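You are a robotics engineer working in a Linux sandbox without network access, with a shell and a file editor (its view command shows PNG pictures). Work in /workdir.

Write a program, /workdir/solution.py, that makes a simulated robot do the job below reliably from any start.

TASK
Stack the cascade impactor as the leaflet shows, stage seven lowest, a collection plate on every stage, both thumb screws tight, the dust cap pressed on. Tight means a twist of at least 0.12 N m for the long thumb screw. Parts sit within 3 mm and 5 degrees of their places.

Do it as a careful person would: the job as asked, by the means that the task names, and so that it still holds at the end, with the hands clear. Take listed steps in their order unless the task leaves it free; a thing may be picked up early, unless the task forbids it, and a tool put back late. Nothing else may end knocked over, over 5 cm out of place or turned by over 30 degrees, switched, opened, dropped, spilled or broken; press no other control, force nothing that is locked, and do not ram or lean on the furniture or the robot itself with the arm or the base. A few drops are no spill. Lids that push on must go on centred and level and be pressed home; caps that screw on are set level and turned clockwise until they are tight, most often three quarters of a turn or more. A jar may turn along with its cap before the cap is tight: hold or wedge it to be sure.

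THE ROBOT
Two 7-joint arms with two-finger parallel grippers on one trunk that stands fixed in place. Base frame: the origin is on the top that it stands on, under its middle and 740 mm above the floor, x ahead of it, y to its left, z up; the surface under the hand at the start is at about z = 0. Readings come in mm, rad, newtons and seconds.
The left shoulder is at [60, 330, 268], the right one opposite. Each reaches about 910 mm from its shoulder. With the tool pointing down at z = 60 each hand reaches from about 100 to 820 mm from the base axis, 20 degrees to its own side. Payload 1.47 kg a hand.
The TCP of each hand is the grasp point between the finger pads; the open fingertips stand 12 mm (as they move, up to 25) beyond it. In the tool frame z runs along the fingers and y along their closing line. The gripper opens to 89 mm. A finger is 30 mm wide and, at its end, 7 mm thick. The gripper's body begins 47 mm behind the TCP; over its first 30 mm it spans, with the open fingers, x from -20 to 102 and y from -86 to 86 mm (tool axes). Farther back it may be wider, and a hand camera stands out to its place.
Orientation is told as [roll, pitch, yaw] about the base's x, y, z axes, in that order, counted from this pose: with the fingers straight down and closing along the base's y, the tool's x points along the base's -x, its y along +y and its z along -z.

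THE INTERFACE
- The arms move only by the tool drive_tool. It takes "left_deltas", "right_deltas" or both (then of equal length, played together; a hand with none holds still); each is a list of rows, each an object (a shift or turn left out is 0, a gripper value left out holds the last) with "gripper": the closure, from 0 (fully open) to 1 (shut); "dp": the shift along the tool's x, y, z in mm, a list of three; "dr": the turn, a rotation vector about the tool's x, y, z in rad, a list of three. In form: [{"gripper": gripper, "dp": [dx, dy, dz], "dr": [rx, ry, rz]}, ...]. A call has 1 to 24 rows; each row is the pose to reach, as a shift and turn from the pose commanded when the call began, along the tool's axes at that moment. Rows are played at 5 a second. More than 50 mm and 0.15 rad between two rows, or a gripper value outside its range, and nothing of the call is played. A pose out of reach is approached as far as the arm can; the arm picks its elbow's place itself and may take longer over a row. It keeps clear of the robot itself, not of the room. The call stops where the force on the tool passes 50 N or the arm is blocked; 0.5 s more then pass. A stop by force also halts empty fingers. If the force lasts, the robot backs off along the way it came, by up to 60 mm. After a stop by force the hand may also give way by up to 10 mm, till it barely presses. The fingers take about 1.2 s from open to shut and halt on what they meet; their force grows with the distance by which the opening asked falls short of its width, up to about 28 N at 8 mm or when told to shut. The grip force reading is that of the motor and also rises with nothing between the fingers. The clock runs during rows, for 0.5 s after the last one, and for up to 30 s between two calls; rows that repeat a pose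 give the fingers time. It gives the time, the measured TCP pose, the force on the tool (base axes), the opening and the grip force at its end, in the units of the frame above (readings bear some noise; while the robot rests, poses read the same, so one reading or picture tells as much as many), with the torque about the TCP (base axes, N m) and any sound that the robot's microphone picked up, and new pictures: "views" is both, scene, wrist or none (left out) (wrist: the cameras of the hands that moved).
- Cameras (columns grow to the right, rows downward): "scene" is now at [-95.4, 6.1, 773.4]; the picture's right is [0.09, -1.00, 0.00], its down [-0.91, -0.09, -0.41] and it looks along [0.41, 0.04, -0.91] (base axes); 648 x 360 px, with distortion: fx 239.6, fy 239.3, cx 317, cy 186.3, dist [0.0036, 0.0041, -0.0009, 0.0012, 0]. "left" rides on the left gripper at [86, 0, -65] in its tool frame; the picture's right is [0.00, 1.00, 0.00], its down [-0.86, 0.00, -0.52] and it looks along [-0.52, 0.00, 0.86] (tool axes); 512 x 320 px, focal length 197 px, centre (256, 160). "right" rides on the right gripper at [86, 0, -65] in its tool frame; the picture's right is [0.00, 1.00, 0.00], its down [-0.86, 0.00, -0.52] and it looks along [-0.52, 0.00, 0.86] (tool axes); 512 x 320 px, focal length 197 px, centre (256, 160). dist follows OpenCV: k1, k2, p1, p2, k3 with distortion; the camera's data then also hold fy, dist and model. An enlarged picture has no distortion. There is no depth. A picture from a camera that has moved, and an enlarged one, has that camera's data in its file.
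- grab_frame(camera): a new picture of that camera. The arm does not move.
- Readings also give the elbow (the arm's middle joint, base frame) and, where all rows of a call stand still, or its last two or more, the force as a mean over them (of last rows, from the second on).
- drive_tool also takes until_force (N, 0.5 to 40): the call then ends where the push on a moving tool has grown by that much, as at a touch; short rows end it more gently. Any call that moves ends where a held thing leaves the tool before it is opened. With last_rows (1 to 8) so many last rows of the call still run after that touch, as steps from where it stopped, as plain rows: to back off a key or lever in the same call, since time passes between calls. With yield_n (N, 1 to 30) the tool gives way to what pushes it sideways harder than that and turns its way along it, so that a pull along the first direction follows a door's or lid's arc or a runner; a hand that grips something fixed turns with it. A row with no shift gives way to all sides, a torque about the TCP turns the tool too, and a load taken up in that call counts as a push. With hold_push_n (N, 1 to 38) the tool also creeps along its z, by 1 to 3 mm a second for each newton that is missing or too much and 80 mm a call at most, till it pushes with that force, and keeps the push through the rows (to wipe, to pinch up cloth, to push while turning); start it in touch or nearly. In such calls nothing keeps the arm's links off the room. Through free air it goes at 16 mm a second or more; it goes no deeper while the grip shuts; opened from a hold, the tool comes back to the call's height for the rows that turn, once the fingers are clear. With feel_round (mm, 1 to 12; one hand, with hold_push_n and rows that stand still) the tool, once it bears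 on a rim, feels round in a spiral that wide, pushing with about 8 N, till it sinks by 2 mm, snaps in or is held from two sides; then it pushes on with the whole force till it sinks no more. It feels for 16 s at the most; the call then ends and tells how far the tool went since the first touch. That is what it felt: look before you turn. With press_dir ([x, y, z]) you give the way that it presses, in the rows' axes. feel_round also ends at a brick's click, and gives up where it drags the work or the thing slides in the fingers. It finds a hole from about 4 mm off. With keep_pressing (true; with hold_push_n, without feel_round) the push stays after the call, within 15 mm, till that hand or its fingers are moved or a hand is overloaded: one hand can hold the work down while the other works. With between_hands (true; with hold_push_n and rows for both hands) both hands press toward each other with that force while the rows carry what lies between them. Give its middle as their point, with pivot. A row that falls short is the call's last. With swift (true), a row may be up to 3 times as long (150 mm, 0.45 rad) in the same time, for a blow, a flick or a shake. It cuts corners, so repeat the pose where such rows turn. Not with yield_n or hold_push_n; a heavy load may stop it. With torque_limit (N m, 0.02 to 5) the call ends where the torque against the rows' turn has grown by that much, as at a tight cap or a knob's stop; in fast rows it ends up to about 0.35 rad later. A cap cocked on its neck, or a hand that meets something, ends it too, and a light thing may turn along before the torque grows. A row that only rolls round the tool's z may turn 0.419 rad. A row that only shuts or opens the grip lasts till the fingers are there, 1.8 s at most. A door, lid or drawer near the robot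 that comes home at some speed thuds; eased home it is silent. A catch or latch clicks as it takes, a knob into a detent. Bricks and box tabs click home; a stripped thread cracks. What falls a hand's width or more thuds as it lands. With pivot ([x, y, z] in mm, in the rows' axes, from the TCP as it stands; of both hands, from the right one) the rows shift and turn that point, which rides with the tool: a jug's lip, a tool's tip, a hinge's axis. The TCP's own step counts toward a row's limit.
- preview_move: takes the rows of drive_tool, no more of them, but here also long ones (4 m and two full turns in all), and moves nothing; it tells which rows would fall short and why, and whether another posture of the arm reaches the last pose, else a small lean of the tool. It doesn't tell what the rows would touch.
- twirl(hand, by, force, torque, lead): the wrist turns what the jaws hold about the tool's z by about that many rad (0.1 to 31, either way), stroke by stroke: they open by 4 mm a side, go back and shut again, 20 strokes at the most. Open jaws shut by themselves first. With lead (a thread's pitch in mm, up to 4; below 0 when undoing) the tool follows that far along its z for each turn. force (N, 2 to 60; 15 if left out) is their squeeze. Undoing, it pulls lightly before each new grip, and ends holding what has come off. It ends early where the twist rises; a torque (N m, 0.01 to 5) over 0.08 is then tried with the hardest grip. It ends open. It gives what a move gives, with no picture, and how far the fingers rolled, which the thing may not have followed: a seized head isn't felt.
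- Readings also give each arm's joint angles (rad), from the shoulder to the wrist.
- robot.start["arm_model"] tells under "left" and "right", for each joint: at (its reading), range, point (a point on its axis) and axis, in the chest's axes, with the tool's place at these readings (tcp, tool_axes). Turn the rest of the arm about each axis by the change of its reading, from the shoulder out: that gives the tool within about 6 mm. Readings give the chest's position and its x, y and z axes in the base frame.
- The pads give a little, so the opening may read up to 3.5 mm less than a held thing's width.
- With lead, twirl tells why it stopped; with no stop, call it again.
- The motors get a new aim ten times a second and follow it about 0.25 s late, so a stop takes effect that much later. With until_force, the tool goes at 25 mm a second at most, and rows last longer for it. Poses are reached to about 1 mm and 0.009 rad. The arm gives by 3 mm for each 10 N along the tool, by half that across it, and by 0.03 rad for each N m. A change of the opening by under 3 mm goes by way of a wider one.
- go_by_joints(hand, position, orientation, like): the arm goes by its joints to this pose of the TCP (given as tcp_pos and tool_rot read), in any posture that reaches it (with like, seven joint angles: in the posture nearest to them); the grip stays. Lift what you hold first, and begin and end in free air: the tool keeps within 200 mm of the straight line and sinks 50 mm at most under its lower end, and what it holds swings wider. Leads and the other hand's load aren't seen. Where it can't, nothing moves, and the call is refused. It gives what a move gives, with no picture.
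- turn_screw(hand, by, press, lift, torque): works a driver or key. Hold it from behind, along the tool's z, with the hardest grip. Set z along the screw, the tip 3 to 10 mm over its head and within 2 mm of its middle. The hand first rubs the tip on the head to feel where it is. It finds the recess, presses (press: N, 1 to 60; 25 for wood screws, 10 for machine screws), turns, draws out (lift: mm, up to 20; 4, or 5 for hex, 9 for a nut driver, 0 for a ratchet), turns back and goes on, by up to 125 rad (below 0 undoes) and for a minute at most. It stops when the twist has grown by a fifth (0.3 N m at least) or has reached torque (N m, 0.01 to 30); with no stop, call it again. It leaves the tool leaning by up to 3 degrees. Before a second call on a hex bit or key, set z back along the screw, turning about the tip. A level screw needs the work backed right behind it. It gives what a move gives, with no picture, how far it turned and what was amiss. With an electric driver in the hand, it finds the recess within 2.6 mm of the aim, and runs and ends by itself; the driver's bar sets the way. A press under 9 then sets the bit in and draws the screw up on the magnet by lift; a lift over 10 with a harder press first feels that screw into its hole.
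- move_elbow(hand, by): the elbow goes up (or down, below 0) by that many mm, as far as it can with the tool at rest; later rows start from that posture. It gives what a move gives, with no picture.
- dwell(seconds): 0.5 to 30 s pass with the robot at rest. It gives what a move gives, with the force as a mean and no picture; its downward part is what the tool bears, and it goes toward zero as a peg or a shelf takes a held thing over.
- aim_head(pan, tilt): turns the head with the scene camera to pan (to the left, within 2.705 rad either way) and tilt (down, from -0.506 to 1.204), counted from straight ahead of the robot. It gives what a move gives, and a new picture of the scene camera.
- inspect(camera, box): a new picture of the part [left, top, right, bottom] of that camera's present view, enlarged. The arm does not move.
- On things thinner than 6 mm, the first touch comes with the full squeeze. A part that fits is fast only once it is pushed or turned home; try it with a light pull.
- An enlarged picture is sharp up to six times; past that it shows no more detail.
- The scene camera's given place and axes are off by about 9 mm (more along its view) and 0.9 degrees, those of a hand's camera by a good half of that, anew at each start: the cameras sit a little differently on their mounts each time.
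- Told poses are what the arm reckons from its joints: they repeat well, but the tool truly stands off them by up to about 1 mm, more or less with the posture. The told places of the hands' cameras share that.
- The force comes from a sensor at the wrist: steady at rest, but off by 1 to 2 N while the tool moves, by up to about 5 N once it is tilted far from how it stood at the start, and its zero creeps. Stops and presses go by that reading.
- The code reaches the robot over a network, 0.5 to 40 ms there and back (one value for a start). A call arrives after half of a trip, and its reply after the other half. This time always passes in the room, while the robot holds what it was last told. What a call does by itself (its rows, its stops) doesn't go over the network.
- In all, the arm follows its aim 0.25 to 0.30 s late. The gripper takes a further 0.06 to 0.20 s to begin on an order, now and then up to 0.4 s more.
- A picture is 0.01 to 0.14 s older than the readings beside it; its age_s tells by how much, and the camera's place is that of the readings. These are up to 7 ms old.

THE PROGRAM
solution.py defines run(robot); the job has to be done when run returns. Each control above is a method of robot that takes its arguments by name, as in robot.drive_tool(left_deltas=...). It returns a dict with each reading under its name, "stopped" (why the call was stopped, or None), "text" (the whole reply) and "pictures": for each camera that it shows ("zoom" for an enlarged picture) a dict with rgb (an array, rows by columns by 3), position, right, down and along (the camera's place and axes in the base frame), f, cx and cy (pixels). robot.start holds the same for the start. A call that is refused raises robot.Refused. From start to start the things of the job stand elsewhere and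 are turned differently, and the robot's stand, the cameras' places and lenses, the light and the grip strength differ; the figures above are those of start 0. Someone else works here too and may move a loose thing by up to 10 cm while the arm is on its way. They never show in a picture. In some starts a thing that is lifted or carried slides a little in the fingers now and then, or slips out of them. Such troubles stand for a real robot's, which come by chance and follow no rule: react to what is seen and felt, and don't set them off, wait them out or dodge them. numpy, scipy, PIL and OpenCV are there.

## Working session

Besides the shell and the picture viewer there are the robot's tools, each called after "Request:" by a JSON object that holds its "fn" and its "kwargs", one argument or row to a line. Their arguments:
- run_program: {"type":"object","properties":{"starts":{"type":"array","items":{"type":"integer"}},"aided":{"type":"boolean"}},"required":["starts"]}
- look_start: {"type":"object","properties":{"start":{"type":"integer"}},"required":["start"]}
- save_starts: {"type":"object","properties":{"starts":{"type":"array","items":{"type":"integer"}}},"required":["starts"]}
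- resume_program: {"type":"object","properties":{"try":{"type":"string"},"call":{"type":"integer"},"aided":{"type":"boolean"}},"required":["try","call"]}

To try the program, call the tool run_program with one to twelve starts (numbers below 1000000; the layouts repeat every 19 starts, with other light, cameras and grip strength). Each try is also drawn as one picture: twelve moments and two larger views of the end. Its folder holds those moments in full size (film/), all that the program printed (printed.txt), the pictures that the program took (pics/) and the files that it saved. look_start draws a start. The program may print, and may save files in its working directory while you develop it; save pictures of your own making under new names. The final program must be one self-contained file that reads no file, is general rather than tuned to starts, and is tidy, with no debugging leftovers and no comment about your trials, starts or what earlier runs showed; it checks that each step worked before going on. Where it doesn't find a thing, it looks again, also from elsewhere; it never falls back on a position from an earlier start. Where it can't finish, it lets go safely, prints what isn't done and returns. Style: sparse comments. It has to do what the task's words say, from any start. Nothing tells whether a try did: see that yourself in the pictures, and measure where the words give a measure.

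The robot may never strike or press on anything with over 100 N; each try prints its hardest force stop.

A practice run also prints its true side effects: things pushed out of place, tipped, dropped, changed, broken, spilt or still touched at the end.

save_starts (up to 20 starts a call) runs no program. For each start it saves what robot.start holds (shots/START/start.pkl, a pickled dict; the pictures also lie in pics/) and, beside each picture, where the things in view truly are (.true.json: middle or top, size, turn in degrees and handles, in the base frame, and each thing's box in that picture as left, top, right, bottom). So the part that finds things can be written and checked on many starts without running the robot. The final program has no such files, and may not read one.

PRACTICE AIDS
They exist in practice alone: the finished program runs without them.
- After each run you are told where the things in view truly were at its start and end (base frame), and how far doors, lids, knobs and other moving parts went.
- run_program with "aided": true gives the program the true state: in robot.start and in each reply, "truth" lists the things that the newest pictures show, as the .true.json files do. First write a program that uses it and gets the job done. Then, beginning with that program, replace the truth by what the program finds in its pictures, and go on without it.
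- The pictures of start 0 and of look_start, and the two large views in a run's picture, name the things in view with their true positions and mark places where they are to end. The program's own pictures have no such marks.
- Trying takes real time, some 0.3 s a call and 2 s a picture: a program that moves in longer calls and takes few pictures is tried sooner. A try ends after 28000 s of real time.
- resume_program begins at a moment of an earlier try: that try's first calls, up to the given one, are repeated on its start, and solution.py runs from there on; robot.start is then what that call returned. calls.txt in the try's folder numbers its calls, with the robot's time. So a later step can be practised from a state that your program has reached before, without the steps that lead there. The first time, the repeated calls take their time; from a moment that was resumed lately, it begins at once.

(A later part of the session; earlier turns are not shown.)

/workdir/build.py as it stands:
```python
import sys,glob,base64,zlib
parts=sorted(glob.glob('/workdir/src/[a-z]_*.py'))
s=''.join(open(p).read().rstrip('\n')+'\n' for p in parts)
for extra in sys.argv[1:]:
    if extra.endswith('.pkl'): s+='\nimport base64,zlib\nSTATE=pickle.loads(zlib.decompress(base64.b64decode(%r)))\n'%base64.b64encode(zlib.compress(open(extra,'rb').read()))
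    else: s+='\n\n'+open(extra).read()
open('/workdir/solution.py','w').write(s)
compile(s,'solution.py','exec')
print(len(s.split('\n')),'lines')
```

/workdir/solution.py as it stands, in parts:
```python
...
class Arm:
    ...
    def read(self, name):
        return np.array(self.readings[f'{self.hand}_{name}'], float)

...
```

View /workdir/tmp/m.png

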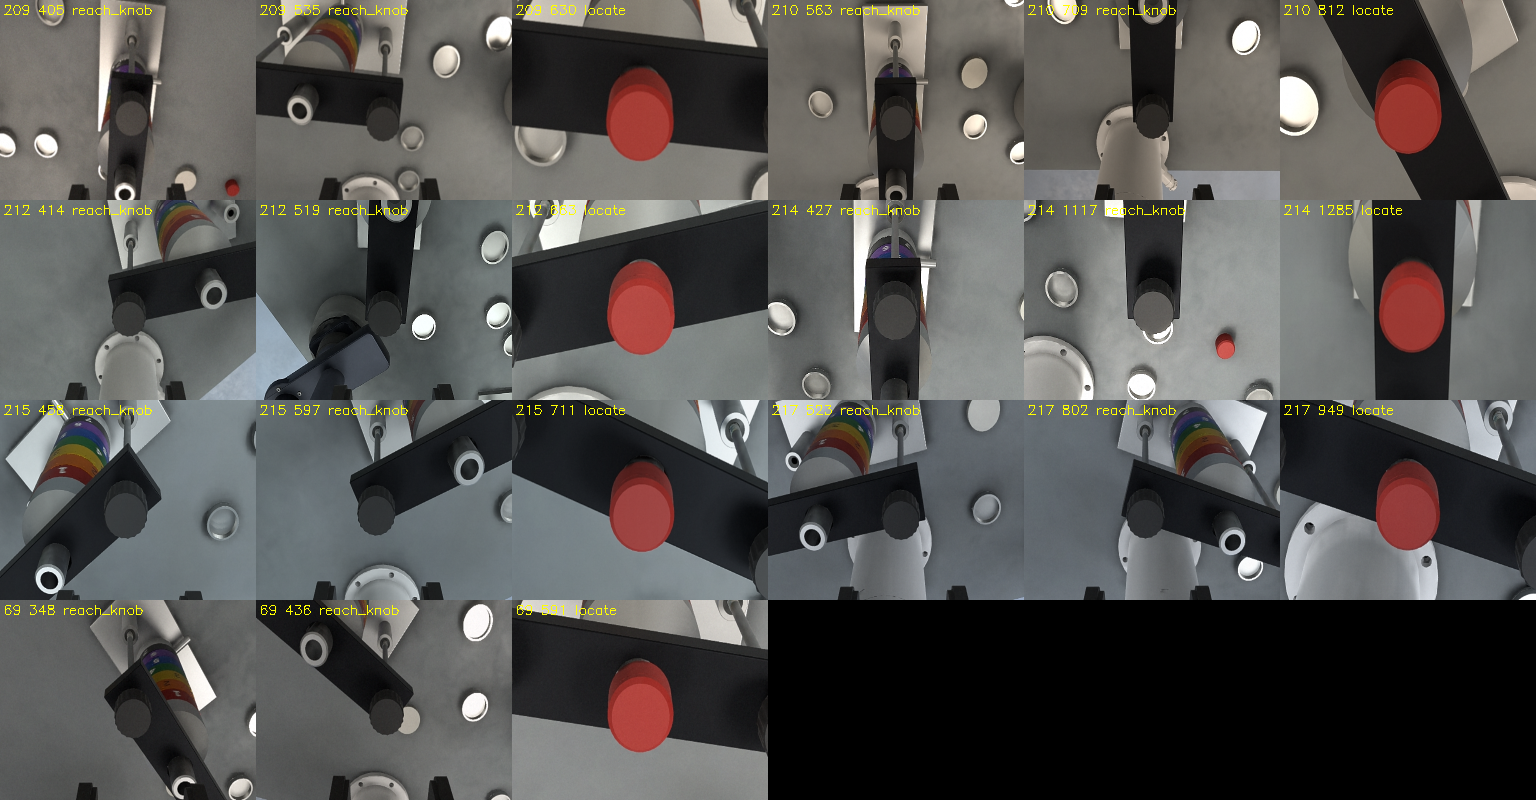

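```bash
cd /workdir; cat dev/full.py; rm -rf tmp/src_v2; cp -r src tmp/src_v2; python3 build.py dev/hooks.py dev/full.py; python3 -c "import ast;ast.parse(open('solution.py').read())"
```

```text
_run=run;_J=[]
_init=Job.__init__
def _i(self,robot): _init(self,robot);_J.append(self)
Job.__init__=_i
def side_view(j):
    b=j.base;poses=[(b.at+190*heading(a)+190*UP,down(a+np.pi,-0.75),0) for a in b.yaw+np.array([1.2,1.57,1.9,-1.2,-1.57,-1.9])]
    arm=j.reach(lambda:j.plan(j.arms,poses,hand_spheres(89),0),89).arm
    arm.close_up(b.at+grid([-60,60],[-60,60],[0,230]));arm.close_up(b.at+grid([-50,50],[-50,50],[205]))
def run(robot):
    try:
        _run(robot)
        j=_J[0];r=j.call('grab_frame',camera=min(j.arms,key=lambda a:apart(a.pose[0],j.base.at)).hand)
        DEBUG('END',*[(t['name'][:3],*map(int,t['centre'][:2]),t['tilt'],int(t['foot_top_z'][0])) for t in sorted(r.get('truth',[]),key=lambda t:t['foot_top_z'][0])])
        if SIDE_VIEW: side_view(j)
    except Exception: print(traceback.format_exc()[-500:])
    _save(None)
SIDE_VIEW=False
2418 lines
```

Request:
{"fn": "run_program", "kwargs": {
  "starts": [221,222,223,224,225,226,227,228,229,230,231,232]
}}

```text
start 221: the program ran to its end; ended at 1086 s after 765 calls; force stops 0; side effects: none; picture: runs/037_start221/film.png
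truly, at the start (base frame, mm): impactor base middle [342.0, 209.0, 38.0], turned -157.0 degrees; backup filter middle [166.0, 211.0, 5.0], turned -57.0 degrees; black jet stage middle [250.0, 479.0, 11.0], turned -139.0 degrees; purple jet stage middle [263.0, 379.0, 11.0], turned -52.0 degrees; collection plate middle [134.0, 21.0, 5.0], turned -44.0 degrees; blue jet stage middle [524.0, 542.0, 11.0], turned 19.0 degrees; collection plate middle [-42.0, 126.0, 5.0], turned -68.0 degrees; green jet stage middle [614.0, 302.0, 11.0], turned -87.0 degrees; collection plate middle [528.0, 128.0, 5.0], turned -122.0 degrees; yellow jet stage middle [437.0, 351.0, 11.0], turned 133.0 degrees; collection plate middle [227.0, 74.0, 5.0], turned 82.0 degrees; orange jet stage middle [712.0, 261.0, 11.0], turned 113.0 degrees; collection plate middle [265.0, 1.0, 5.0], turned 97.0 degrees; red jet stage middle [429.0, 65.0, 11.0], turned 69.0 degrees; collection plate middle [132.0, 112.0, 5.0], turned -142.0 degrees; inlet cone middle [585.0, 421.0, 31.0], turned -172.0 degrees
truly, at the end (base frame, mm): impactor base middle [342.0, 209.0, 38.0], turned -157.0 degrees; black jet stage middle [341.0, 211.0, 45.0], turned 146.0 degrees; purple jet stage middle [341.0, 212.0, 63.0], turned -82.0 degrees; blue jet stage middle [342.0, 211.0, 81.0], turned -41.0 degrees; green jet stage middle [341.0, 211.0, 99.0], turned -132.0 degrees; yellow jet stage middle [342.0, 211.0, 117.0], turned 103.0 degrees; orange jet stage middle [342.0, 211.0, 135.0], turned 53.0 degrees; red jet stage middle [342.0, 211.0, 153.0], turned -17.0 degrees; inlet cone middle [341.0, 211.0, 191.0], turned 143.0 degrees; clamp yoke middle [341.0, 211.0, 197.0], turned 23.0 degrees; long thumb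 screw middle [286.0, 187.0, 143.0], turned -73.0 degrees; long thumb screw middle [396.0, 235.0, 143.0], turned -68.0 degrees; dust cap middle [341.0, 211.0, 219.0], turned -88.0 degrees; leaflet middle [603.0, -13.0, 133.0], turned -132.0 degrees
The impactor is assembled.
cpu 110

start 222: the program ran to its end; ended at 1183 s after 800 calls; force stops 0; side effects: none; picture: runs/037_start222/film.png
truly, at the start (base frame, mm): impactor base middle [337.0, -226.0, 38.0], turned -47.0 degrees; backup filter middle [415.0, -42.0, 5.0], turned -138.0 degrees; black jet stage middle [210.0, -39.0, 11.0], turned -37.0 degrees; collection plate middle [250.0, -339.0, 5.0], turned 37.0 degrees; purple jet stage middle [468.0, -102.0, 11.0], turned -97.0 degrees; collection plate middle [468.0, -305.0, 5.0], turned 156.0 degrees; blue jet stage middle [284.0, 24.0, 11.0], turned 9.0 degrees; collection plate middle [656.0, -267.0, 5.0], turned -84.0 degrees; green jet stage middle [256.0, -110.0, 11.0], turned -46.0 degrees; collection plate middle [777.0, -366.0, 5.0], turned -171.0 degrees; yellow jet stage middle [153.0, -245.0, 11.0], turned 172.0 degrees; collection plate middle [574.0, -426.0, 5.0], turned 154.0 degrees; orange jet stage middle [94.0, 112.0, 11.0], turned 35.0 degrees; collection plate middle [502.0, -502.0, 5.0], turned 14.0 degrees; red jet stage middle [99.0, -102.0, 11.0], turned 20.0 degrees; collection plate middle [506.0, -377.0, 5.0], turned -173.0 degrees
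truly, at the end (base frame, mm): impactor base middle [334.0, -227.0, 38.0], turned -51.0 degrees; black jet stage middle [333.0, -229.0, 45.0], turned -10.0 degrees; purple jet stage middle [333.0, -228.0, 63.0], turned -131.0 degrees; blue jet stage middle [333.0, -228.0, 81.0], turned 6.0 degrees; green jet stage middle [333.0, -228.0, 99.0], turned -155.0 degrees; yellow jet stage middle [333.0, -228.0, 117.0], turned 108.0 degrees; orange jet stage middle [334.0, -229.0, 135.0], turned -44.0 degrees; red jet stage middle [333.0, -228.0, 153.0], turned 62.0 degrees; inlet cone middle [333.0, -228.0, 191.0], turned -4.0 degrees; clamp yoke middle [333.0, -229.0, 197.0], turned -51.0 degrees; long thumb screw middle [294.0, -182.0, 143.0], turned -114.0 degrees; long thumb screw middle [370.0, -276.0, 143.0], turned 73.0 degrees; dust cap middle [333.0, -228.0, 220.0], turned -105.0 degrees
tightening: the screw is not tight
The impactor is assembled.
cpu 94

start 223: the program ran to its end; ended at 1078 s after 752 calls; force stops 0; side effects: none; picture: runs/037_start223/film.png
truly, at the start (base frame, mm): impactor base middle [284.0, -354.0, 38.0], turned 176.0 degrees; backup filter middle [671.0, -378.0, 5.0], turned -121.0 degrees; black jet stage middle [181.0, -226.0, 11.0], turned 135.0 degrees; collection plate middle [473.0, -505.0, 5.0], turned 123.0 degrees; purple jet stage middle [265.0, -7.0, 11.0], turned -8.0 degrees; collection plate middle [491.0, -395.0, 5.0], turned -102.0 degrees; blue jet stage middle [-96.0, -121.0, 11.0], turned -137.0 degrees; collection plate middle [708.0, -460.0, 5.0], turned -83.0 degrees; green jet stage middle [484.0, -163.0, 11.0], turned 107.0 degrees; collection plate middle [559.0, -451.0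, 5.0], turned -12.0 degrees; yellow jet stage middle [85.0, -167.0, 11.0], turned 69.0 degrees; collection plate middle [399.0, -702.0, 5.0], turned 60.0 degrees; orange jet stage middle [121.0, -7.0, 11.0], turned -130.0 degrees; collection plate middle [453.0, -599.0, 5.0], turned -9.0 degrees; red jet stage middle [223.0, -112.0, 11.0], turned 27.0 degrees; collection plate middle [615.0, -280.0, 5.0], turned 23.0 degrees
truly, at the end (base frame, mm): impactor base middle [284.0, -354.0, 38.0], turned 176.0 degrees; black jet stage middle [284.0, -351.0, 45.0], turned -135.0 degrees; purple jet stage middle [285.0, -351.0, 63.0], turned -68.0 degrees; blue jet stage middle [285.0, -352.0, 81.0], turned 103.0 degrees; green jet stage middle [285.0, -352.0, 99.0], turned 77.0 degrees; yellow jet stage middle [285.0, -352.0, 117.0], turned 9.0 degrees; orange jet stage middle [285.0, -351.0, 135.0], turned -160.0 degrees; red jet stage middle [285.0, -351.0, 153.0], turned -33.0 degrees; inlet cone middle [285.0, -351.0, 191.0], turned -84.0 degrees; clamp yoke middle [284.0, -351.0, 197.0], turned -4.0 degrees; long thumb screw middle [344.0, -355.0, 143.0], turned -66.0 degrees; long thumb screw middle [224.0, -347.0, 143.0], turned -7.0 degrees; dust cap middle [285.0, -351.0, 219.0], turned 37.0 degrees
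The impactor is assembled.
cpu 91

start 224: the program ran to its end; ended at 1302 s after 852 calls; force stops 0; side effects: none; picture: runs/037_start224/film.png
truly, at the start (base frame, mm): impactor base middle [211.0, 52.0, 38.0], turned -89.0 degrees; black jet stage middle [376.0, 434.0, 11.0], turned -5.0 degrees; collection plate middle [165.0, -99.0, 5.0], turned -53.0 degrees; purple jet stage middle [70.0, 180.0, 11.0], turned -98.0 degrees; collection plate middle [337.0, -152.0, 5.0], turned 65.0 degrees; green jet stage middle [211.0, 516.0, 11.0], turned 170.0 degrees; collection plate middle [48.0, -178.0, 5.0], turned -78.0 degrees; yellow jet stage middle [287.0, 402.0, 11.0], turned 158.0 degrees; collection plate middle [246.0, -193.0, 5.0], turned 131.0 degrees; orange jet stage middle [251.0, 304.0, 11.0], turned 150.0 degrees; collection plate middle [419.0, -262.0, 5.0], turned -140.0 degrees; red jet stage middle [161.0, 237.0, 11.0], turned 162.0 degrees; collection plate middle [314.0, -59.0, 5.0], turned -1.0 degrees; inlet cone middle [387.0, 210.0, 31.0], turned -70.0 degrees; clamp yoke middle [383.0, 45.0, 6.0], turned -95.0 degrees; long thumb screw middle [197.0, -332.0, 86.0], turned -90.0 degrees
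truly, at the end (base frame, mm): impactor base middle [211.0, 53.0, 38.0], turned -90.0 degrees; black jet stage middle [208.0, 53.0, 45.0], turned -81.0 degrees; purple jet stage middle [209.0, 53.0, 63.0], turned -85.0 degrees; blue jet stage middle [209.0, 52.0, 81.0], turned -64.0 degrees; green jet stage middle [209.0, 52.0, 99.0], turned 64.0 degrees; yellow jet stage middle [209.0, 52.0, 117.0], turned 83.0 degrees; orange jet stage middle [209.0, 52.0, 135.0], turned 164.0 degrees; red jet stage middle [209.0, 52.0, 153.0], turned -139.0 degrees; inlet cone middle [209.0, 52.0, 191.0], turned -116.0 degrees; clamp yoke middle [208.0, 53.0, 197.0], turned -90.0 degrees; long thumb screw middle [208.0, 113.0, 143.0], turned 123.0 degrees; long thumb screw middle [208.0, -7.0, 143.0], turned -135.0 degrees; dust cap middle [209.0, 52.0, 220.0], turned -65.0 degrees; leaflet middle [605.0, 115.0, 133.0], turned -84.0 degrees
tightening: the screw is not tight
The impactor is assembled.
cpu 99

start 225: the program ran to its end; ended at 1124 s after 825 calls; force stops 0; side effects: none; picture: runs/037_start225/film.png
truly, at the start (base frame, mm): impactor base middle [235.0, 123.0, 38.0], turned -136.0 degrees; backup filter middle [131.0, 185.0, 5.0], turned -85.0 degrees; black jet stage middle [461.0, 334.0, 11.0], turned -150.0 degrees; collection plate middle [257.0, 297.0, 5.0], turned 36.0 degrees; purple jet stage middle [285.0, 23.0, 11.0], turned 97.0 degrees; collection plate middle [181.0, 255.0, 5.0], turned -47.0 degrees; blue jet stage middle [647.0, 397.0, 11.0], turned -3.0 degrees; collection plate middle [295.0, -102.0, 5.0], turned -90.0 degrees; green jet stage middle [395.0, 9.0, 11.0], turned -46.0 degrees; collection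 plate middle [458.0, 145.0, 5.0], turned 83.0 degrees; yellow jet stage middle [600.0, 482.0, 11.0], turned -12.0 degrees; collection plate middle [91.0, 41.0, 5.0], turned -168.0 degrees; orange jet stage middle [582.0, 279.0, 11.0], turned -76.0 degrees; collection plate middle [375.0, 167.0, 5.0], turned -146.0 degrees; red jet stage middle [368.0, 295.0, 11.0], turned 164.0 degrees; collection plate middle [174.0, -59.0, 5.0], turned -128.0 degrees
truly, at the end (base frame, mm): impactor base middle [235.0, 123.0, 38.0], turned -136.0 degrees; black jet stage middle [233.0, 125.0, 45.0], turned 90.0 degrees; purple jet stage middle [233.0, 125.0, 63.0], turned 68.0 degrees; blue jet stage middle [233.0, 125.0, 81.0], turned -33.0 degrees; green jet stage middle [233.0, 124.0, 99.0], turned -1.0 degrees; yellow jet stage middle [233.0, 124.0, 117.0], turned -72.0 degrees; orange jet stage middle [233.0, 124.0, 135.0], turned -123.0 degrees; red jet stage middle [233.0, 124.0, 153.0], turned 120.0 degrees; inlet cone middle [233.0, 124.0, 191.0], turned 86.0 degrees; clamp yoke middle [233.0, 125.0, 197.0], turned -136.0 degrees; long thumb screw middle [276.0, 166.0, 143.0], turned -124.0 degrees; long thumb screw middle [190.0, 83.0, 143.0], turned -143.0 degrees; dust cap middle [233.0, 124.0, 219.0], turned -72.0 degrees
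yoke: the yoke does not go over the tube
screw: the screw has slipped out
The impactor is assembled.
cpu 113

start 226: the program ran to its end; ended at 1388 s after 948 calls; force stops 0; side effects: none; picture: runs/037_start226/film.png
truly, at the start (base frame, mm): impactor base middle [183.0, 309.0, 38.0], turned -97.0 degrees; backup filter middle [221.0, 38.0, 5.0], turned 33.0 degrees; black jet stage middle [39.0, 662.0, 11.0], turned -118.0 degrees; collection plate middle [322.0, 165.0, 5.0], turned 106.0 degrees; purple jet stage middle [54.0, 199.0, 11.0], turned 175.0 degrees; collection plate middle [335.0, 82.0, 5.0], turned -98.0 degrees; blue jet stage middle [195.0, 611.0, 11.0], turned 142.0 degrees; collection plate middle [376.0, -24.0, 5.0], turned 95.0 degrees; green jet stage middle [347.0, 286.0, 11.0], turned 85.0 degrees; collection plate middle [130.0, 174.0, 5.0], turned -59.0 degrees; yellow jet stage middle [21.0, 446.0, 11.0], turned -172.0 degrees; collection plate middle [414.0, 205.0, 5.0], turned 7.0 degrees; orange jet stage middle [313.0, 711.0, 11.0], turned 43.0 degrees; collection plate middle [219.0, 155.0, 5.0], turned 1.0 degrees; red jet stage middle [201.0, 482.0, 11.0], turned -42.0 degrees; collection plate middle [7.0, 92.0, 5.0], turned -13.0 degrees
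truly, at the end (base frame, mm): impactor base middle [222.0, 301.0, 38.0], turned -94.0 degrees; black jet stage middle [219.0, 302.0, 45.0], turned 65.0 degrees; purple jet stage middle [219.0, 302.0, 63.0], turned -32.0 degrees; blue jet stage middle [219.0, 302.0, 81.0], turned 39.0 degrees; green jet stage middle [219.0, 301.0, 99.0], turned 73.0 degrees; yellow jet stage middle [219.0, 302.0, 117.0], turned 70.0 degrees; orange jet stage middle [219.0, 302.0, 135.0], turned -15.0 degrees; red jet stage middle [219.0, 302.0, 153.0], turned 5.0 degrees; inlet cone middle [219.0, 302.0, 191.0], turned -166.0 degrees; clamp yoke middle [219.0, 302.0, 197.0], turned -93.0 degrees; long thumb screw middle [215.0, 241.0, 143.0], turned -23.0 degrees; long thumb screw middle [223.0, 361.0, 143.0], turned -71.0 degrees; dust cap middle [219.0, 302.0, 220.0], turned -85.0 degrees; leaflet middle [561.0, 261.0, 133.0], turned -93.0 degrees
The impactor is assembled.
cpu 163

start 227: the program ran to its end; ended at 1376 s after 907 calls; force stops 0; side effects: none; picture: runs/037_start227/film.png
truly, at the start (base frame, mm): impactor base middle [355.0, -316.0, 38.0], turned -52.0 degrees; backup filter middle [444.0, -444.0, 5.0], turned 23.0 degrees; black jet stage middle [176.0, -249.0, 11.0], turned -88.0 degrees; collection plate middle [194.0, -359.0, 5.0], turned 134.0 degrees; purple jet stage middle [104.0, 109.0, 11.0], turned -64.0 degrees; collection plate middle [280.0, -486.0, 5.0], turned 117.0 degrees; blue jet stage middle [215.0, -82.0, 11.0], turned 156.0 degrees; collection plate middle [551.0, -447.0, 5.0], turned 113.0 degrees; green jet stage middle [118.0, -129.0, 11.0], turned 6.0 degrees; collection plate middle [541.0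, -226.0, 5.0], turned 141.0 degrees; yellow jet stage middle [340.0, -99.0, 11.0], turned 131.0 degrees; collection plate middle [377.0, -502.0, 5.0], turned -177.0 degrees; orange jet stage middle [317.0, 30.0, 11.0], turned -62.0 degrees; collection plate middle [614.0, -361.0, 5.0], turned -73.0 degrees; red jet stage middle [479.0, -151.0, 11.0], turned 31.0 degrees; collection plate middle [482.0, -515.0, 5.0], turned -137.0 degrees
truly, at the end (base frame, mm): impactor base middle [340.0, -310.0, 38.0], turned -44.0 degrees; black jet stage middle [339.0, -311.0, 45.0], turned -155.0 degrees; collection plate middle [340.0, -309.0, 167.0], turned 82.0 degrees; purple jet stage middle [339.0, -311.0, 63.0], turned -145.0 degrees; blue jet stage middle [339.0, -311.0, 81.0], turned 104.0 degrees; green jet stage middle [339.0, -310.0, 99.0], turned -47.0 degrees; yellow jet stage middle [339.0, -310.0, 117.0], turned 94.0 degrees; orange jet stage middle [339.0, -310.0, 135.0], turned -54.0 degrees; red jet stage middle [339.0, -310.0, 153.0], turned 23.0 degrees; inlet cone middle [339.0, -310.0, 191.0], turned 86.0 degrees; clamp yoke middle [339.0, -311.0, 197.0], turned -44.0 degrees; long thumb screw middle [295.0, -271.0, 143.0], turned 64.0 degrees; long thumb screw middle [382.0, -353.0, 143.0], turned -72.0 degrees; dust cap middle [339.0, -310.0, 219.0], turned 143.0 degrees
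tightening: the screw is not tight
The impactor is assembled.
cpu 105

start 228: the program ran to its end; ended at 1090 s after 780 calls; force stops 0; side effects: none; picture: runs/037_start228/film.png
truly, at the start (base frame, mm): impactor base middle [274.0, 152.0, 38.0], turned -141.0 degrees; backup filter middle [224.0, -42.0, 5.0], turned 58.0 degrees; black jet stage middle [424.0, 207.0, 11.0], turned 10.0 degrees; collection plate middle [45.0, 236.0, 5.0], turned 32.0 degrees; purple jet stage middle [387.0, 61.0, 11.0], turned -44.0 degrees; collection plate middle [138.0, -143.0, 5.0], turned 95.0 degrees; blue jet stage middle [429.0, 472.0, 11.0], turned 144.0 degrees; collection plate middle [254.0, 285.0, 5.0], turned 144.0 degrees; green jet stage middle [350.0, -39.0, 11.0], turned -2.0 degrees; collection plate middle [110.0, 0.0, 5.0], turned -145.0 degrees; yellow jet stage middle [675.0, 303.0, 11.0], turned 86.0 degrees; collection plate middle [95.0, 183.0, 5.0], turned -157.0 degrees; orange jet stage middle [597.0, 479.0, 11.0], turned 103.0 degrees; collection plate middle [63.0, -68.0, 5.0], turned -26.0 degrees; red jet stage middle [598.0, 233.0, 11.0], turned -133.0 degrees; collection plate middle [139.0, 75.0, 5.0], turned -140.0 degrees
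truly, at the end (base frame, mm): impactor base middle [274.0, 151.0, 38.0], turned -141.0 degrees; black jet stage middle [273.0, 153.0, 45.0], turned 9.0 degrees; purple jet stage middle [273.0, 153.0, 63.0], turned -30.0 degrees; blue jet stage middle [274.0, 153.0, 81.0], turned 84.0 degrees; green jet stage middle [274.0, 153.0, 99.0], turned -47.0 degrees; yellow jet stage middle [274.0, 153.0, 117.0], turned 41.0 degrees; orange jet stage middle [274.0, 152.0, 135.0], turned 43.0 degrees; red jet stage middle [274.0, 152.0, 153.0], turned -179.0 degrees; inlet cone middle [274.0, 152.0, 191.0], turned 128.0 degrees; clamp yoke middle [274.0, 153.0, 197.0], turned -141.0 degrees; long thumb screw middle [226.0, 116.0, 143.0], turned 178.0 degrees; long thumb screw middle [319.0, 191.0, 143.0], turned 127.0 degrees; dust cap middle [274.0, 152.0, 219.0], turned -30.0 degrees; leaflet middle [578.0, -37.0, 133.0], turned -136.0 degrees
The impactor is assembled.
cpu 100

start 229: the program ran to its end; ended at 1165 s after 803 calls; force stops 0; side effects: none; picture: runs/037_start229/film.png
truly, at the start (base frame, mm): impactor base middle [196.0, 150.0, 38.0], turned 135.0 degrees; backup filter middle [115.0, 62.0, 5.0], turned -46.0 degrees; black jet stage middle [405.0, 231.0, 11.0], turned 36.0 degrees; collection plate middle [256.0, 263.0, 5.0], turned 74.0 degrees; purple jet stage middle [313.0, 204.0, 11.0], turned -54.0 degrees; collection plate middle [296.0, -104.0, 5.0], turned 46.0 degrees; blue jet stage middle [469.0, 446.0, 11.0], turned 46.0 degrees; collection plate middle [-43.0, 73.0, 5.0], turned 128.0 degrees; green jet stage middle [620.0, 424.0, 11.0], turned -138.0 degrees; collection plate middle [70.0, 120.0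, 5.0], turned 13.0 degrees; yellow jet stage middle [327.0, 348.0, 11.0], turned 25.0 degrees; collection plate middle [14.0, -224.0, 5.0], turned -68.0 degrees; orange jet stage middle [465.0, 324.0, 11.0], turned -110.0 degrees; collection plate middle [154.0, -37.0, 5.0], turned -71.0 degrees; red jet stage middle [549.0, 379.0, 11.0], turned 69.0 degrees; collection plate middle [538.0, 187.0, 5.0], turned -4.0 degrees
truly, at the end (base frame, mm): impactor base middle [195.0, 149.0, 38.0], turned 135.0 degrees; black jet stage middle [197.0, 151.0, 45.0], turned 82.0 degrees; purple jet stage middle [197.0, 151.0, 63.0], turned -23.0 degrees; blue jet stage middle [197.0, 150.0, 81.0], turned -13.0 degrees; green jet stage middle [197.0, 150.0, 99.0], turned 132.0 degrees; yellow jet stage middle [197.0, 150.0, 117.0], turned -35.0 degrees; orange jet stage middle [197.0, 150.0, 135.0], turned -169.0 degrees; red jet stage middle [197.0, 150.0, 153.0], turned 9.0 degrees; inlet cone middle [197.0, 150.0, 191.0], turned 84.0 degrees; clamp yoke middle [197.0, 151.0, 197.0], turned -44.0 degrees; long thumb screw middle [154.0, 193.0, 143.0], turned 26.0 degrees; long thumb screw middle [240.0, 109.0, 143.0], turned 80.0 degrees; dust cap middle [197.0, 150.0, 220.0], turned 134.0 degrees; screw stand middle [-87.0, -83.0, 30.0], turned -19.0 degrees
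The impactor is assembled.
cpu 115

start 230: the program ran to its end; ended at 1079 s after 789 calls; force stops 0; side effects: none; picture: runs/037_start230/film.png
truly, at the start (base frame, mm): impactor base middle [367.0, 368.0, 38.0], turned 48.0 degrees; backup filter middle [224.0, 282.0, 5.0], turned 170.0 degrees; black jet stage middle [570.0, 269.0, 11.0], turned -119.0 degrees; collection plate middle [228.0, 450.0, 5.0], turned 171.0 degrees; purple jet stage middle [341.0, 513.0, 11.0], turned 13.0 degrees; collection plate middle [134.0, 229.0, 5.0], turned -121.0 degrees; blue jet stage middle [378.0, 620.0, 11.0], turned -7.0 degrees; collection plate middle [271.0, 58.0, 5.0], turned -2.0 degrees; green jet stage middle [475.0, 290.0, 11.0], turned -128.0 degrees; collection plate middle [488.0, 202.0, 5.0], turned 42.0 degrees; yellow jet stage middle [577.0, 471.0, 11.0], turned -150.0 degrees; collection plate middle [32.0, -127.0, 5.0], turned 3.0 degrees; orange jet stage middle [622.0, 555.0, 11.0], turned -21.0 degrees; collection plate middle [435.0, 115.0, 5.0], turned 177.0 degrees; red jet stage middle [733.0, 387.0, 11.0], turned -37.0 degrees; collection plate middle [113.0, -147.0, 5.0], turned -61.0 degrees
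truly, at the end (base frame, mm): impactor base middle [367.0, 368.0, 38.0], turned 48.0 degrees; black jet stage middle [369.0, 366.0, 45.0], turned -119.0 degrees; purple jet stage middle [369.0, 366.0, 63.0], turned -2.0 degrees; blue jet stage middle [369.0, 366.0, 81.0], turned -53.0 degrees; green jet stage middle [370.0, 366.0, 99.0], turned -128.0 degrees; yellow jet stage middle [370.0, 366.0, 117.0], turned -135.0 degrees; orange jet stage middle [370.0, 366.0, 135.0], turned -51.0 degrees; red jet stage middle [370.0, 366.0, 153.0], turned -37.0 degrees; inlet cone middle [370.0, 366.0, 191.0], turned -166.0 degrees; clamp yoke middle [369.0, 366.0, 197.0], turned 48.0 degrees; long thumb screw middle [328.0, 321.0, 143.0], turned -36.0 degrees; long thumb screw middle [409.0, 410.0, 143.0], turned -22.0 degrees; dust cap middle [370.0, 366.0, 219.0], turned -77.0 degrees
The impactor is assembled.
cpu 90

start 231: the program ran to its end; ended at 1082 s after 777 calls; force stops 0; side effects: none; picture: runs/037_start231/film.png
truly, at the start (base frame, mm): impactor base middle [169.0, 130.0, 38.0], turned -122.0 degrees; backup filter middle [376.0, 50.0, 5.0], turned -76.0 degrees; black jet stage middle [305.0, 385.0, 11.0], turned 84.0 degrees; collection plate middle [254.0, -18.0, 5.0], turned 106.0 degrees; collection plate middle [240.0, -167.0, 5.0], turned 171.0 degrees; collection plate middle [353.0, -44.0, 5.0], turned -120.0 degrees; green jet stage middle [365.0, 248.0, 11.0], turned -149.0 degrees; collection plate middle [295.0, 77.0, 5.0], turned 74.0 degrees; yellow jet stage middle [182.0, 298.0, 11.0], turned 130.0 degrees; collection plate middle [117.0, -62.0, 5.0], turned 9.0 degrees; orange jet stage middle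 [334.0, 514.0, 11.0], turned 100.0 degrees; collection plate middle [230.0, -108.0, 5.0], turned -88.0 degrees; red jet stage middle [279.0, 310.0, 11.0], turned -90.0 degrees; collection plate middle [420.0, -176.0, 5.0], turned 94.0 degrees; inlet cone middle [375.0, 129.0, 31.0], turned -153.0 degrees; clamp yoke middle [392.0, 385.0, 6.0], turned 88.0 degrees
truly, at the end (base frame, mm): impactor base middle [169.0, 130.0, 38.0], turned -122.0 degrees; black jet stage middle [167.0, 131.0, 45.0], turned -36.0 degrees; purple jet stage middle [167.0, 132.0, 63.0], turned -39.0 degrees; blue jet stage middle [167.0, 132.0, 81.0], turned 161.0 degrees; green jet stage middle [167.0, 132.0, 99.0], turned 151.0 degrees; yellow jet stage middle [167.0, 131.0, 117.0], turned -110.0 degrees; orange jet stage middle [166.0, 131.0, 135.0], turned 40.0 degrees; red jet stage middle [166.0, 131.0, 153.0], turned -106.0 degrees; inlet cone middle [167.0, 131.0, 191.0], turned -176.0 degrees; clamp yoke middle [166.0, 131.0, 197.0], turned -122.0 degrees; long thumb screw middle [134.0, 80.0, 143.0], turned -78.0 degrees; long thumb screw middle [199.0, 182.0, 143.0], turned -126.0 degrees; dust cap middle [167.0, 131.0, 220.0], turned 136.0 degrees
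The impactor is assembled.
cpu 95

start 232: the program ran to its end; ended at 1119 s after 779 calls; force stops 0; side effects: none; picture: runs/037_start232/film.png
truly, at the start (base frame, mm): impactor base middle [260.0, 164.0, 38.0], turned -130.0 degrees; backup filter middle [124.0, -14.0, 5.0], turned -28.0 degrees; black jet stage middle [401.0, 248.0, 11.0], turned 133.0 degrees; collection plate middle [195.0, -81.0, 5.0], turned 147.0 degrees; purple jet stage middle [349.0, 413.0, 11.0], turned -138.0 degrees; collection plate middle [233.0, -156.0, 5.0], turned 33.0 degrees; blue jet stage middle [267.0, 349.0, 11.0], turned -28.0 degrees; collection plate middle [285.0, -95.0, 5.0], turned -43.0 degrees; green jet stage middle [204.0, 285.0, 11.0], turned -132.0 degrees; collection plate middle [441.0, 190.0, 5.0], turned 157.0 degrees; yellow jet stage middle [567.0, 165.0, 11.0], turned -66.0 degrees; collection plate middle [114.0, 237.0, 5.0], turned -11.0 degrees; orange jet stage middle [443.0, 347.0, 11.0], turned 134.0 degrees; collection plate middle [121.0, -121.0, 5.0], turned -43.0 degrees; red jet stage middle [621.0, 386.0, 11.0], turned -5.0 degrees; collection plate middle [35.0, 177.0, 5.0], turned -84.0 degrees
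truly, at the end (base frame, mm): impactor base middle [260.0, 164.0, 38.0], turned -130.0 degrees; black jet stage middle [258.0, 166.0, 45.0], turned 117.0 degrees; purple jet stage middle [259.0, 166.0, 63.0], turned 132.0 degrees; blue jet stage middle [259.0, 166.0, 81.0], turned -43.0 degrees; green jet stage middle [260.0, 166.0, 99.0], turned -103.0 degrees; yellow jet stage middle [259.0, 165.0, 117.0], turned 144.0 degrees; orange jet stage middle [259.0, 165.0, 135.0], turned 89.0 degrees; red jet stage middle [259.0, 165.0, 153.0], turned -51.0 degrees; inlet cone middle [259.0, 165.0, 191.0], turned -157.0 degrees; clamp yoke middle [258.0, 165.0, 197.0], turned -130.0 degrees; long thumb screw middle [296.0, 211.0, 143.0], turned 62.0 degrees; long thumb screw middle [219.0, 120.0, 143.0], turned -178.0 degrees; dust cap middle [259.0, 165.0, 220.0], turned 4.0 degrees
The impactor is assembled.
cpu 108
```

```bash
cd /workdir; for s in 222 227; do echo == $s; awk '/run down to/{c++} c>=2' runs/037_start$s/debug.txt | grep -vE "STATE" | cut -c1-260 | head -60; done
```

```text
== 222
674 run down to 65.65
679 knob left [ 300.12 -180.61   65.65] None [ 1.04  0.31  0.11  1.4  -0.03  1.43  0.36]
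683 roll range [-2.8, 2.8]
686    * twirl left fingers rolled: 5.096 | strokes: 2
689    * twirl left fingers rolled: 5.096 | strokes: 2
692    * twirl left fingers rolled: 5.096 | strokes: 2
695    * twirl left fingers rolled: 5.096 | strokes: 2
698    * twirl left fingers rolled: 5.096 | strokes: 2
701    * twirl left fingers rolled: 5.096 | strokes: 2
704    * twirl left fingers rolled: 5.096 | strokes: 2
707    * twirl left fingers rolled: 5.096 | strokes: 2
710    * twirl left fingers rolled: 5.096 | strokes: 2
716    * drive_tool left stopped in row 11 (left hand): the force on the tool changed by as much as was asked; the commanded pose now lies on the row's line, as far along as the tool got
716 tight False 45.9 proud 0.75
717 TROUBLE tightening the screw is not tight
723 review [ 335.91 -225.85  222.  ] [ 331.97 -228.55  223.5 ] -0.83 -0.88 0.69
728 knob left [ 298.48 -181.59   66.05] (array([ 293.95, -182.07,   66.05]), 0.5984272956848145) [ 1.05  0.31  0.1   1.4  -0.03  1.44  0.11]
732 roll range [-2.8, 2.8]
735    * twirl left fingers rolled: 3.316 | strokes: 3 | stopped: the twist at the wrist rose to the torque asked for
741    * drive_tool left stopped in row 13 (left hand): the force on the tool changed by as much as was asked; the commanded pose now lies on the row's line, as far along as the tool got
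741 tight True 5.1 proud -0.05
747 knob right [ 369.81 -275.84   65.65] (array([ 369.13, -274.58,   65.65]), 0.5836643576622009) [ 0.03 -0.56  0.11  2.31  0.06  1.4   0.89]
753 roll range [-2.8, 2.8]
756    * twirl right fingers rolled: 5.096 | strokes: 2
759    * twirl right fingers rolled: 1.518 | strokes: 3 | stopped: the twist at the wrist rose to the torque asked for
765    * drive_tool right stopped in row 13 (right hand): the force on the tool changed by as much as was asked; the commanded pose now lies on the row's line, as far along as the tool got
765 tight True 10.2 proud -0.25
771 seen cap right [ 603.59 -322.42    0.  ] ('cap', array([ 602.26, -322.38,    1.27]), 0.64) cost 0.31 [ 0.05  0.53 -0.04  1.94  0.03  0.68 -0.01]
778 grip True 24.0 27.4 [-0.7 -0.3  0.1] [ 0.05 -0.81 -0.02]
781 over right 0.0 cost 0.91 [ 0.37 -0.65 -0.01  2.55 -0.01  1.24  0.1 ]
782 load [-0.11  0.   28.9 ] [-0.4  -0.09 28.63] 0.41 [-0.69 -0.11 28.75] -0.02 0.51
783 locate [ 331.97 -228.55  222.  ] [-0.58 -0.17  0.  ] 0.0 0.65
787    * drive_tool right stopped in row 21 (right hand): the force on the tool changed by as much as was asked; the commanded pose now lies on the row's line, as far along as the tool got
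787 cap 1.77 [-0.6  0.   1.1]
788    * drive_tool right heard: snap
792 locate [ 331.39 -228.73  211.  ] [-0.08  0.11  0.  ] 0.0 0.47
796    * drive_tool right stopped in row 12 (right hand): the force on the tool changed by as much as was asked; the commanded pose now lies on the row's line, as far along as the tool got
797 pressed 0.05 [-5.1 -1.6 21.6]
799 END
== 227
759 run down to 65.65
764 knob right [ 318.58 -275.53   65.65] None [ 0.11 -0.75  0.06  2.42  0.05  1.47  0.94]
768 roll range [-2.8, 2.8]
771    * twirl right fingers rolled: 5.096 | strokes: 2
774    * twirl right fingers rolled: 5.096 | strokes: 2
777    * twirl right fingers rolled: 5.096 | strokes: 2
780    * twirl right fingers rolled: 5.096 | strokes: 2
783    * twirl right fingers rolled: 5.096 | strokes: 2
786    * twirl right fingers rolled: 5.096 | strokes: 2
789    * twirl right fingers rolled: 5.096 | strokes: 2
792    * twirl right fingers rolled: 0.0 | strokes: 0 | stopped: the jaws are shut, and hold nothing
795    * twirl right fingers rolled: 0.017 | strokes: 1 | stopped: the grip shut on nothing
801    * drive_tool right stopped in row 10 (right hand): the force on the tool changed by as much as was asked; the commanded pose now lies on the row's line, as far along as the tool got
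801 tight False 45.9 proud 2.45
802 TROUBLE tightening the screw is not tight
807 review [ 353.28 -321.35  222.  ] [ 345.89 -327.08  220.5 ] -0.92 -0.87 0.07
808 review [ 353.28 -321.35  222.  ] [ 338.37 -311.66  223.5 ] -0.92 -0.78 0.73
812 knob right [ 297.58 -271.17   67.75] (array([ 294.13, -271.27,   67.75]), 0.5835573077201843) [ 0.09 -0.82  0.1   2.45  0.07  1.51  0.94]
816 roll range [-2.8, 2.8]
819    * twirl right fingers rolled: 5.096 | strokes: 2
822    * twirl right fingers rolled: 5.096 | strokes: 2
825    * twirl right fingers rolled: 5.096 | strokes: 2
828    * twirl right fingers rolled: 2.862 | strokes: 3 | stopped: the twist at the wrist rose to the torque asked for
834    * drive_tool right stopped in row 13 (right hand): the force on the tool changed by as much as was asked; the commanded pose now lies on the row's line, as far along as the tool got
834 tight True 20.4 proud -0.25
839 knob right [ 382.78 -354.48   65.65] None [-0.1  -0.53  0.02  2.29  0.02  1.39  0.7 ]
843 roll range [-2.8, 2.8]
846    * twirl right fingers rolled: 5.096 | strokes: 2
849    * twirl right fingers rolled: 5.096 | strokes: 2
852    * twirl right fingers rolled: 5.096 | strokes: 2
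855    * twirl right fingers rolled: 5.096 | strokes: 2
858    * twirl right fingers rolled: 5.096 | strokes: 2
861    * twirl right fingers rolled: 5.096 | strokes: 2
864    * twirl right fingers rolled: 5.096 | strokes: 2
867    * twirl right fingers rolled: 1.501 | strokes: 3 | stopped: the twist at the wrist rose to the torque asked for
873    * drive_tool right stopped in row 13 (right hand): the force on the tool changed by as much as was asked; the commanded pose now lies on the row's line, as far along as the tool got
873 tight True 40.8 proud -0.35
879 seen cap right [ 511.52 -648.82    0.  ] ('cap', array([ 511.67, -648.11,    1.6 ]), 0.67) cost 0.31 [-0.59  0.55 -0.03  1.9   0.02  0.69 -0.11]
885 grip True 23.7 27.6 [ 0.4 -0.6  0. ] [ 0.03 -0.07  0.08]
888 over right 0.0 cost 0.91 [ 0.04 -0.69  0.02  2.58  0.02  1.26  0.05]
889 load [-0.  0. 29.] [ 0.71  0.06 27.84] 0.46 [-0.13  0.06 28.52] -0.01 0.5
890 locate [ 338.37 -311.66  222.  ] [-0.44  0.3   0.  ] 0.0 0.66
894    * drive_tool right stopped in row 20 (right hand): the force on the tool changed by as much as was asked; the commanded pose now lies on the row's line, as far along as the tool got
894 cap 2.36 [ 0.2 -0.8  0.8]
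900 locate [ 337.92 -311.36  211.  ] [-0.61  0.35  0.  ] 0.0 0.43
904    * drive_tool right stopped in row 11 (right hand): the force on the tool changed by as much as was asked; the commanded pose now lies on the row's line, as far along as the tool got
905    * drive_tool right heard: snap
905 pressed -0.75 [-7.6 -4.1 22.1]
907 END
```

```bash
cd /workdir; cat src/d_arm.py
```

```text
# ---------------------------------------------------------------- driving an arm

class Arm:
    def __init__(self, robot, hand, readings):
        self.robot, self.hand, self.readings = robot, hand, readings
        self.aim = self.pose
        self.opening = FULL_OPENING
        self.mount = np.zeros(6)
        self.calibrated = False
        self.camera_offsets = []
        self.lens = View.of(readings['pictures'][hand])
        self.load = None

    @property
    def pose(self):
        axes = Rotation.from_euler('xyz', self.read('tool_rot')).as_matrix() @ DOWN
        return self.read('tcp_pos'), axes

    @property
    def joints(self):
        return self.read('joint angles')

    def read(self, name):
        return np.array(self.readings[f'{self.hand}_{name}'], float)

    def call(self, control, **arguments):
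        try:
            reply = getattr(self.robot, control)(**arguments)
        except self.robot.Refused as refusal:
            raise Blocked(f'{control} refused: {refusal}')
        self.readings.update(reply)
        if self.load and control != 'dwell' and 'left the tool' in str(reply.get('stopped')):
            self.aim = self.pose
            raise Dropped(f'the {self.load.thing.name} has slipped out')
        return reply

    def spheres(self):
        if self.load is None:
            return hand_spheres(self.opening)
        return np.vstack([hand_spheres(self.load.thing.kind.width), self.load.spheres()])

    def jump(self, q):
        """A straight joint move; tells whether the arm kept to it."""
        for stop in pieces(self.hand, self.joints, q):
            tcp, axes = tool_pose(self.hand, stop)
            reply = self.call('go_by_joints', hand=self.hand, position=tcp.tolist(), like=stop.tolist(),
                              orientation=Rotation.from_matrix(axes @ DOWN).as_euler('xyz').tolist())
            self.aim = tcp, axes
            if reply['stopped'] or norm(self.pose[0] - tcp) > 8:
                self.aim = self.pose
                raise Trouble(f"the {self.hand} arm was stopped: {reply['stopped']}")
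            if np.abs(self.joints - stop).max() > 0.45:
                DEBUG('DEVIATED', self.hand, stop, self.joints)
                return False
        return True

    def rows(self, tcp, axes, step):
        origin, frame = self.aim
        shift, twist = (tcp - origin) @ frame, rotvec(frame.T @ axes)
        count = int(max(norm(shift) / step, norm(twist) / 0.14)) + 1
        return [{'dp': (shift * k / count).tolist(), 'dr': (twist * k / count).tolist()} for k in range(1, count + 1)]

    def can_play(self, rows):
        return 'fall short' not in self.call('preview_move', **{f'{self.hand}_deltas': rows})['text']

    def reaches(self, tcp, axes):
        return self.can_play(self.rows(tcp, axes, 40)[-24:])

    def drive(self, rows, **options):
        origin, frame = self.aim
        reply = self.call('drive_tool', **{f'{self.hand}_deltas': rows}, **options)
        shift, twist = frame @ rows[-1].get('dp', np.zeros(3)), np.array(rows[-1].get('dr', np.zeros(3)))
        self.aim = origin + shift, frame @ spin(twist)
        if {'hold_push_n', 'yield_n'} & set(options) or 'out of reach' in reply['text']:
            self.aim = self.pose
        elif reply['stopped']:
            share = (self.pose[0] - origin) @ shift / max(shift @ shift, 1e-6)
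            self.aim = origin + shift * share, frame @ spin(twist * share)
        return reply

    def move(self, tcp, axes=None, step=30, **options):
        """A straight move of the tool; tells whether it got there."""
        axes = self.aim[1] if axes is None else axes
        while True:
            rows = self.rows(tcp, axes, step)
            reply = self.drive(rows[:24], **options)
            if reply['stopped'] or 'out of reach' in reply['text']:
                return False
            if len(rows) <= 24:
                return True

    def shift(self, by, **options):
        return self.move(self.aim[0] + by, **options)

    def grip(self, opening):
        if opening != self.opening:
            self.opening = opening
            self.drive([{'gripper': float(np.clip(1 - opening / FULL_OPENING, 0, 1))}] * 2)
        return float(self.read('grip_width'))

    def holds(self):
        return self.read('grip_width') > self.load.thing.kind.width / 2

    def roll_rows(self, goal):
        """Rows that bring the last joint to an angle, counted clockwise."""
        angle = goal - joint_signs(self.hand)[6] * self.joints[6]
        return [{'dr': [0, 0, turned]} for turned in np.linspace(0, angle, int(abs(angle) / 0.41) + 2)[1:]]

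    def roll(self, goal, opening, **options):
        """Sets the fingers and turns about the tool's axis; tells whether the turn was completed."""
        rows = self.roll_rows(goal)
        if opening != self.opening:
            self.opening = opening
            rows.insert(0, {'gripper': 1 - opening / FULL_OPENING})
        tcp = self.aim[0]
        if self.drive(rows, **options)['stopped']:
            self.aim = tcp, self.pose[1]
            return False
        return True

    def twirl(self, angle, torque):
        """Turns a knob on; tells whether the twist rose to the torque."""
        reply = self.call('twirl', hand=self.hand, by=angle, lead=THREAD_PITCH, torque=torque)
        self.aim, self.opening = self.pose, float(self.read('grip_width'))
        return 'torque asked' in str(reply['stopped'])

    def settle(self, point, goal, tolerance=0.3, level=False):
        """Corrects the aim until a point of the tool frame stands over the goal, or at it."""
        for attempt in range(10):
            tcp, axes = self.pose
            error = (goal - tcp - axes @ point) * [1, 1, level]
            if norm(error) < tolerance + 0.03 * attempt or norm(error) > 5:
                break
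            self.shift(0.7 * error)

    def on_load(self, points):
        """Where points of the held part are."""
        tcp, axes = self.pose
        return tcp + (self.load.at + points @ self.load.axes.T) @ axes.T

    def height_over(self, goal):
        return (self.on_load(np.zeros(3)) - goal)[2]

    def mounted(self, view, mount=None):
        mount = self.mount if mount is None else mount
        return View(view.position + view.axes @ mount[:3], view.axes @ spin(mount[3:]), view.f, view.centre, view.rgb)

    def camera(self, tcp, axes):
        """The view that the hand's camera would have from a pose."""
        lens = self.lens
        return self.mounted(View(tcp + axes @ CAMERA_PLACE, axes @ CAMERA_AXES, lens.f, lens.centre, lens.rgb))

    def picture(self, box=None):
        if box is None:
            told = View.of(self.call('grab_frame', camera=self.hand)['pictures'][self.hand])
        else:
            told = View.of(self.call('inspect', camera=self.hand, box=box)['pictures']['zoom'])
        axes = told.axes @ CAMERA_AXES.T
        self.camera_offsets.append(told.position - axes @ CAMERA_PLACE - self.pose[0])
        told.position = told.position - np.median(self.camera_offsets, 0)
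        view = self.mounted(told)
        view.told, view.tool = told, (told.position - axes @ CAMERA_PLACE, axes)
        return view

    def close_up(self, points, margin=10.0):
        camera = self.camera(*self.pose)
        uv = camera.pixels(np.reshape(points, (-1, 1, 3)) + margin * grid([-1, 1], [-1, 1], [0])).reshape(-1, 2)
        size = camera.size * np.clip((np.ptp(uv, axis=0) / camera.size).max(), 1 / 6, 1)
        corner = np.clip((uv.min(0) + uv.max(0) - size) / 2, 0, camera.size - size)
        view = self.picture(np.r_[corner, corner + size].round().astype(int).tolist())
        view.close = True
        return view


class Load:
    """A held part, by the foot and axes with which it is to stand, in the tool frame; up is its own axis in those."""

    def __init__(self, thing, tool, at, axes, up=UP):
        self.thing, self.at, self.axes, self.up = thing, (at - tool[0]) @ tool[1], tool[1].T @ axes, up

    @property
    def lean(self):
        return np.arcsin(self.axes[0, 2])

    def spheres(self):
        body = self.thing.kind.spheres(self.up)
        return np.c_[self.at + body[:, :3] @ self.axes.T, body[:, 3]]

    def tool_pose(self, at, yaw):
        """Where the tool has to be for the part to stand level at a place."""
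        axes = turn(2, yaw) @ self.axes.T
        return at - axes @ self.at, axes
```

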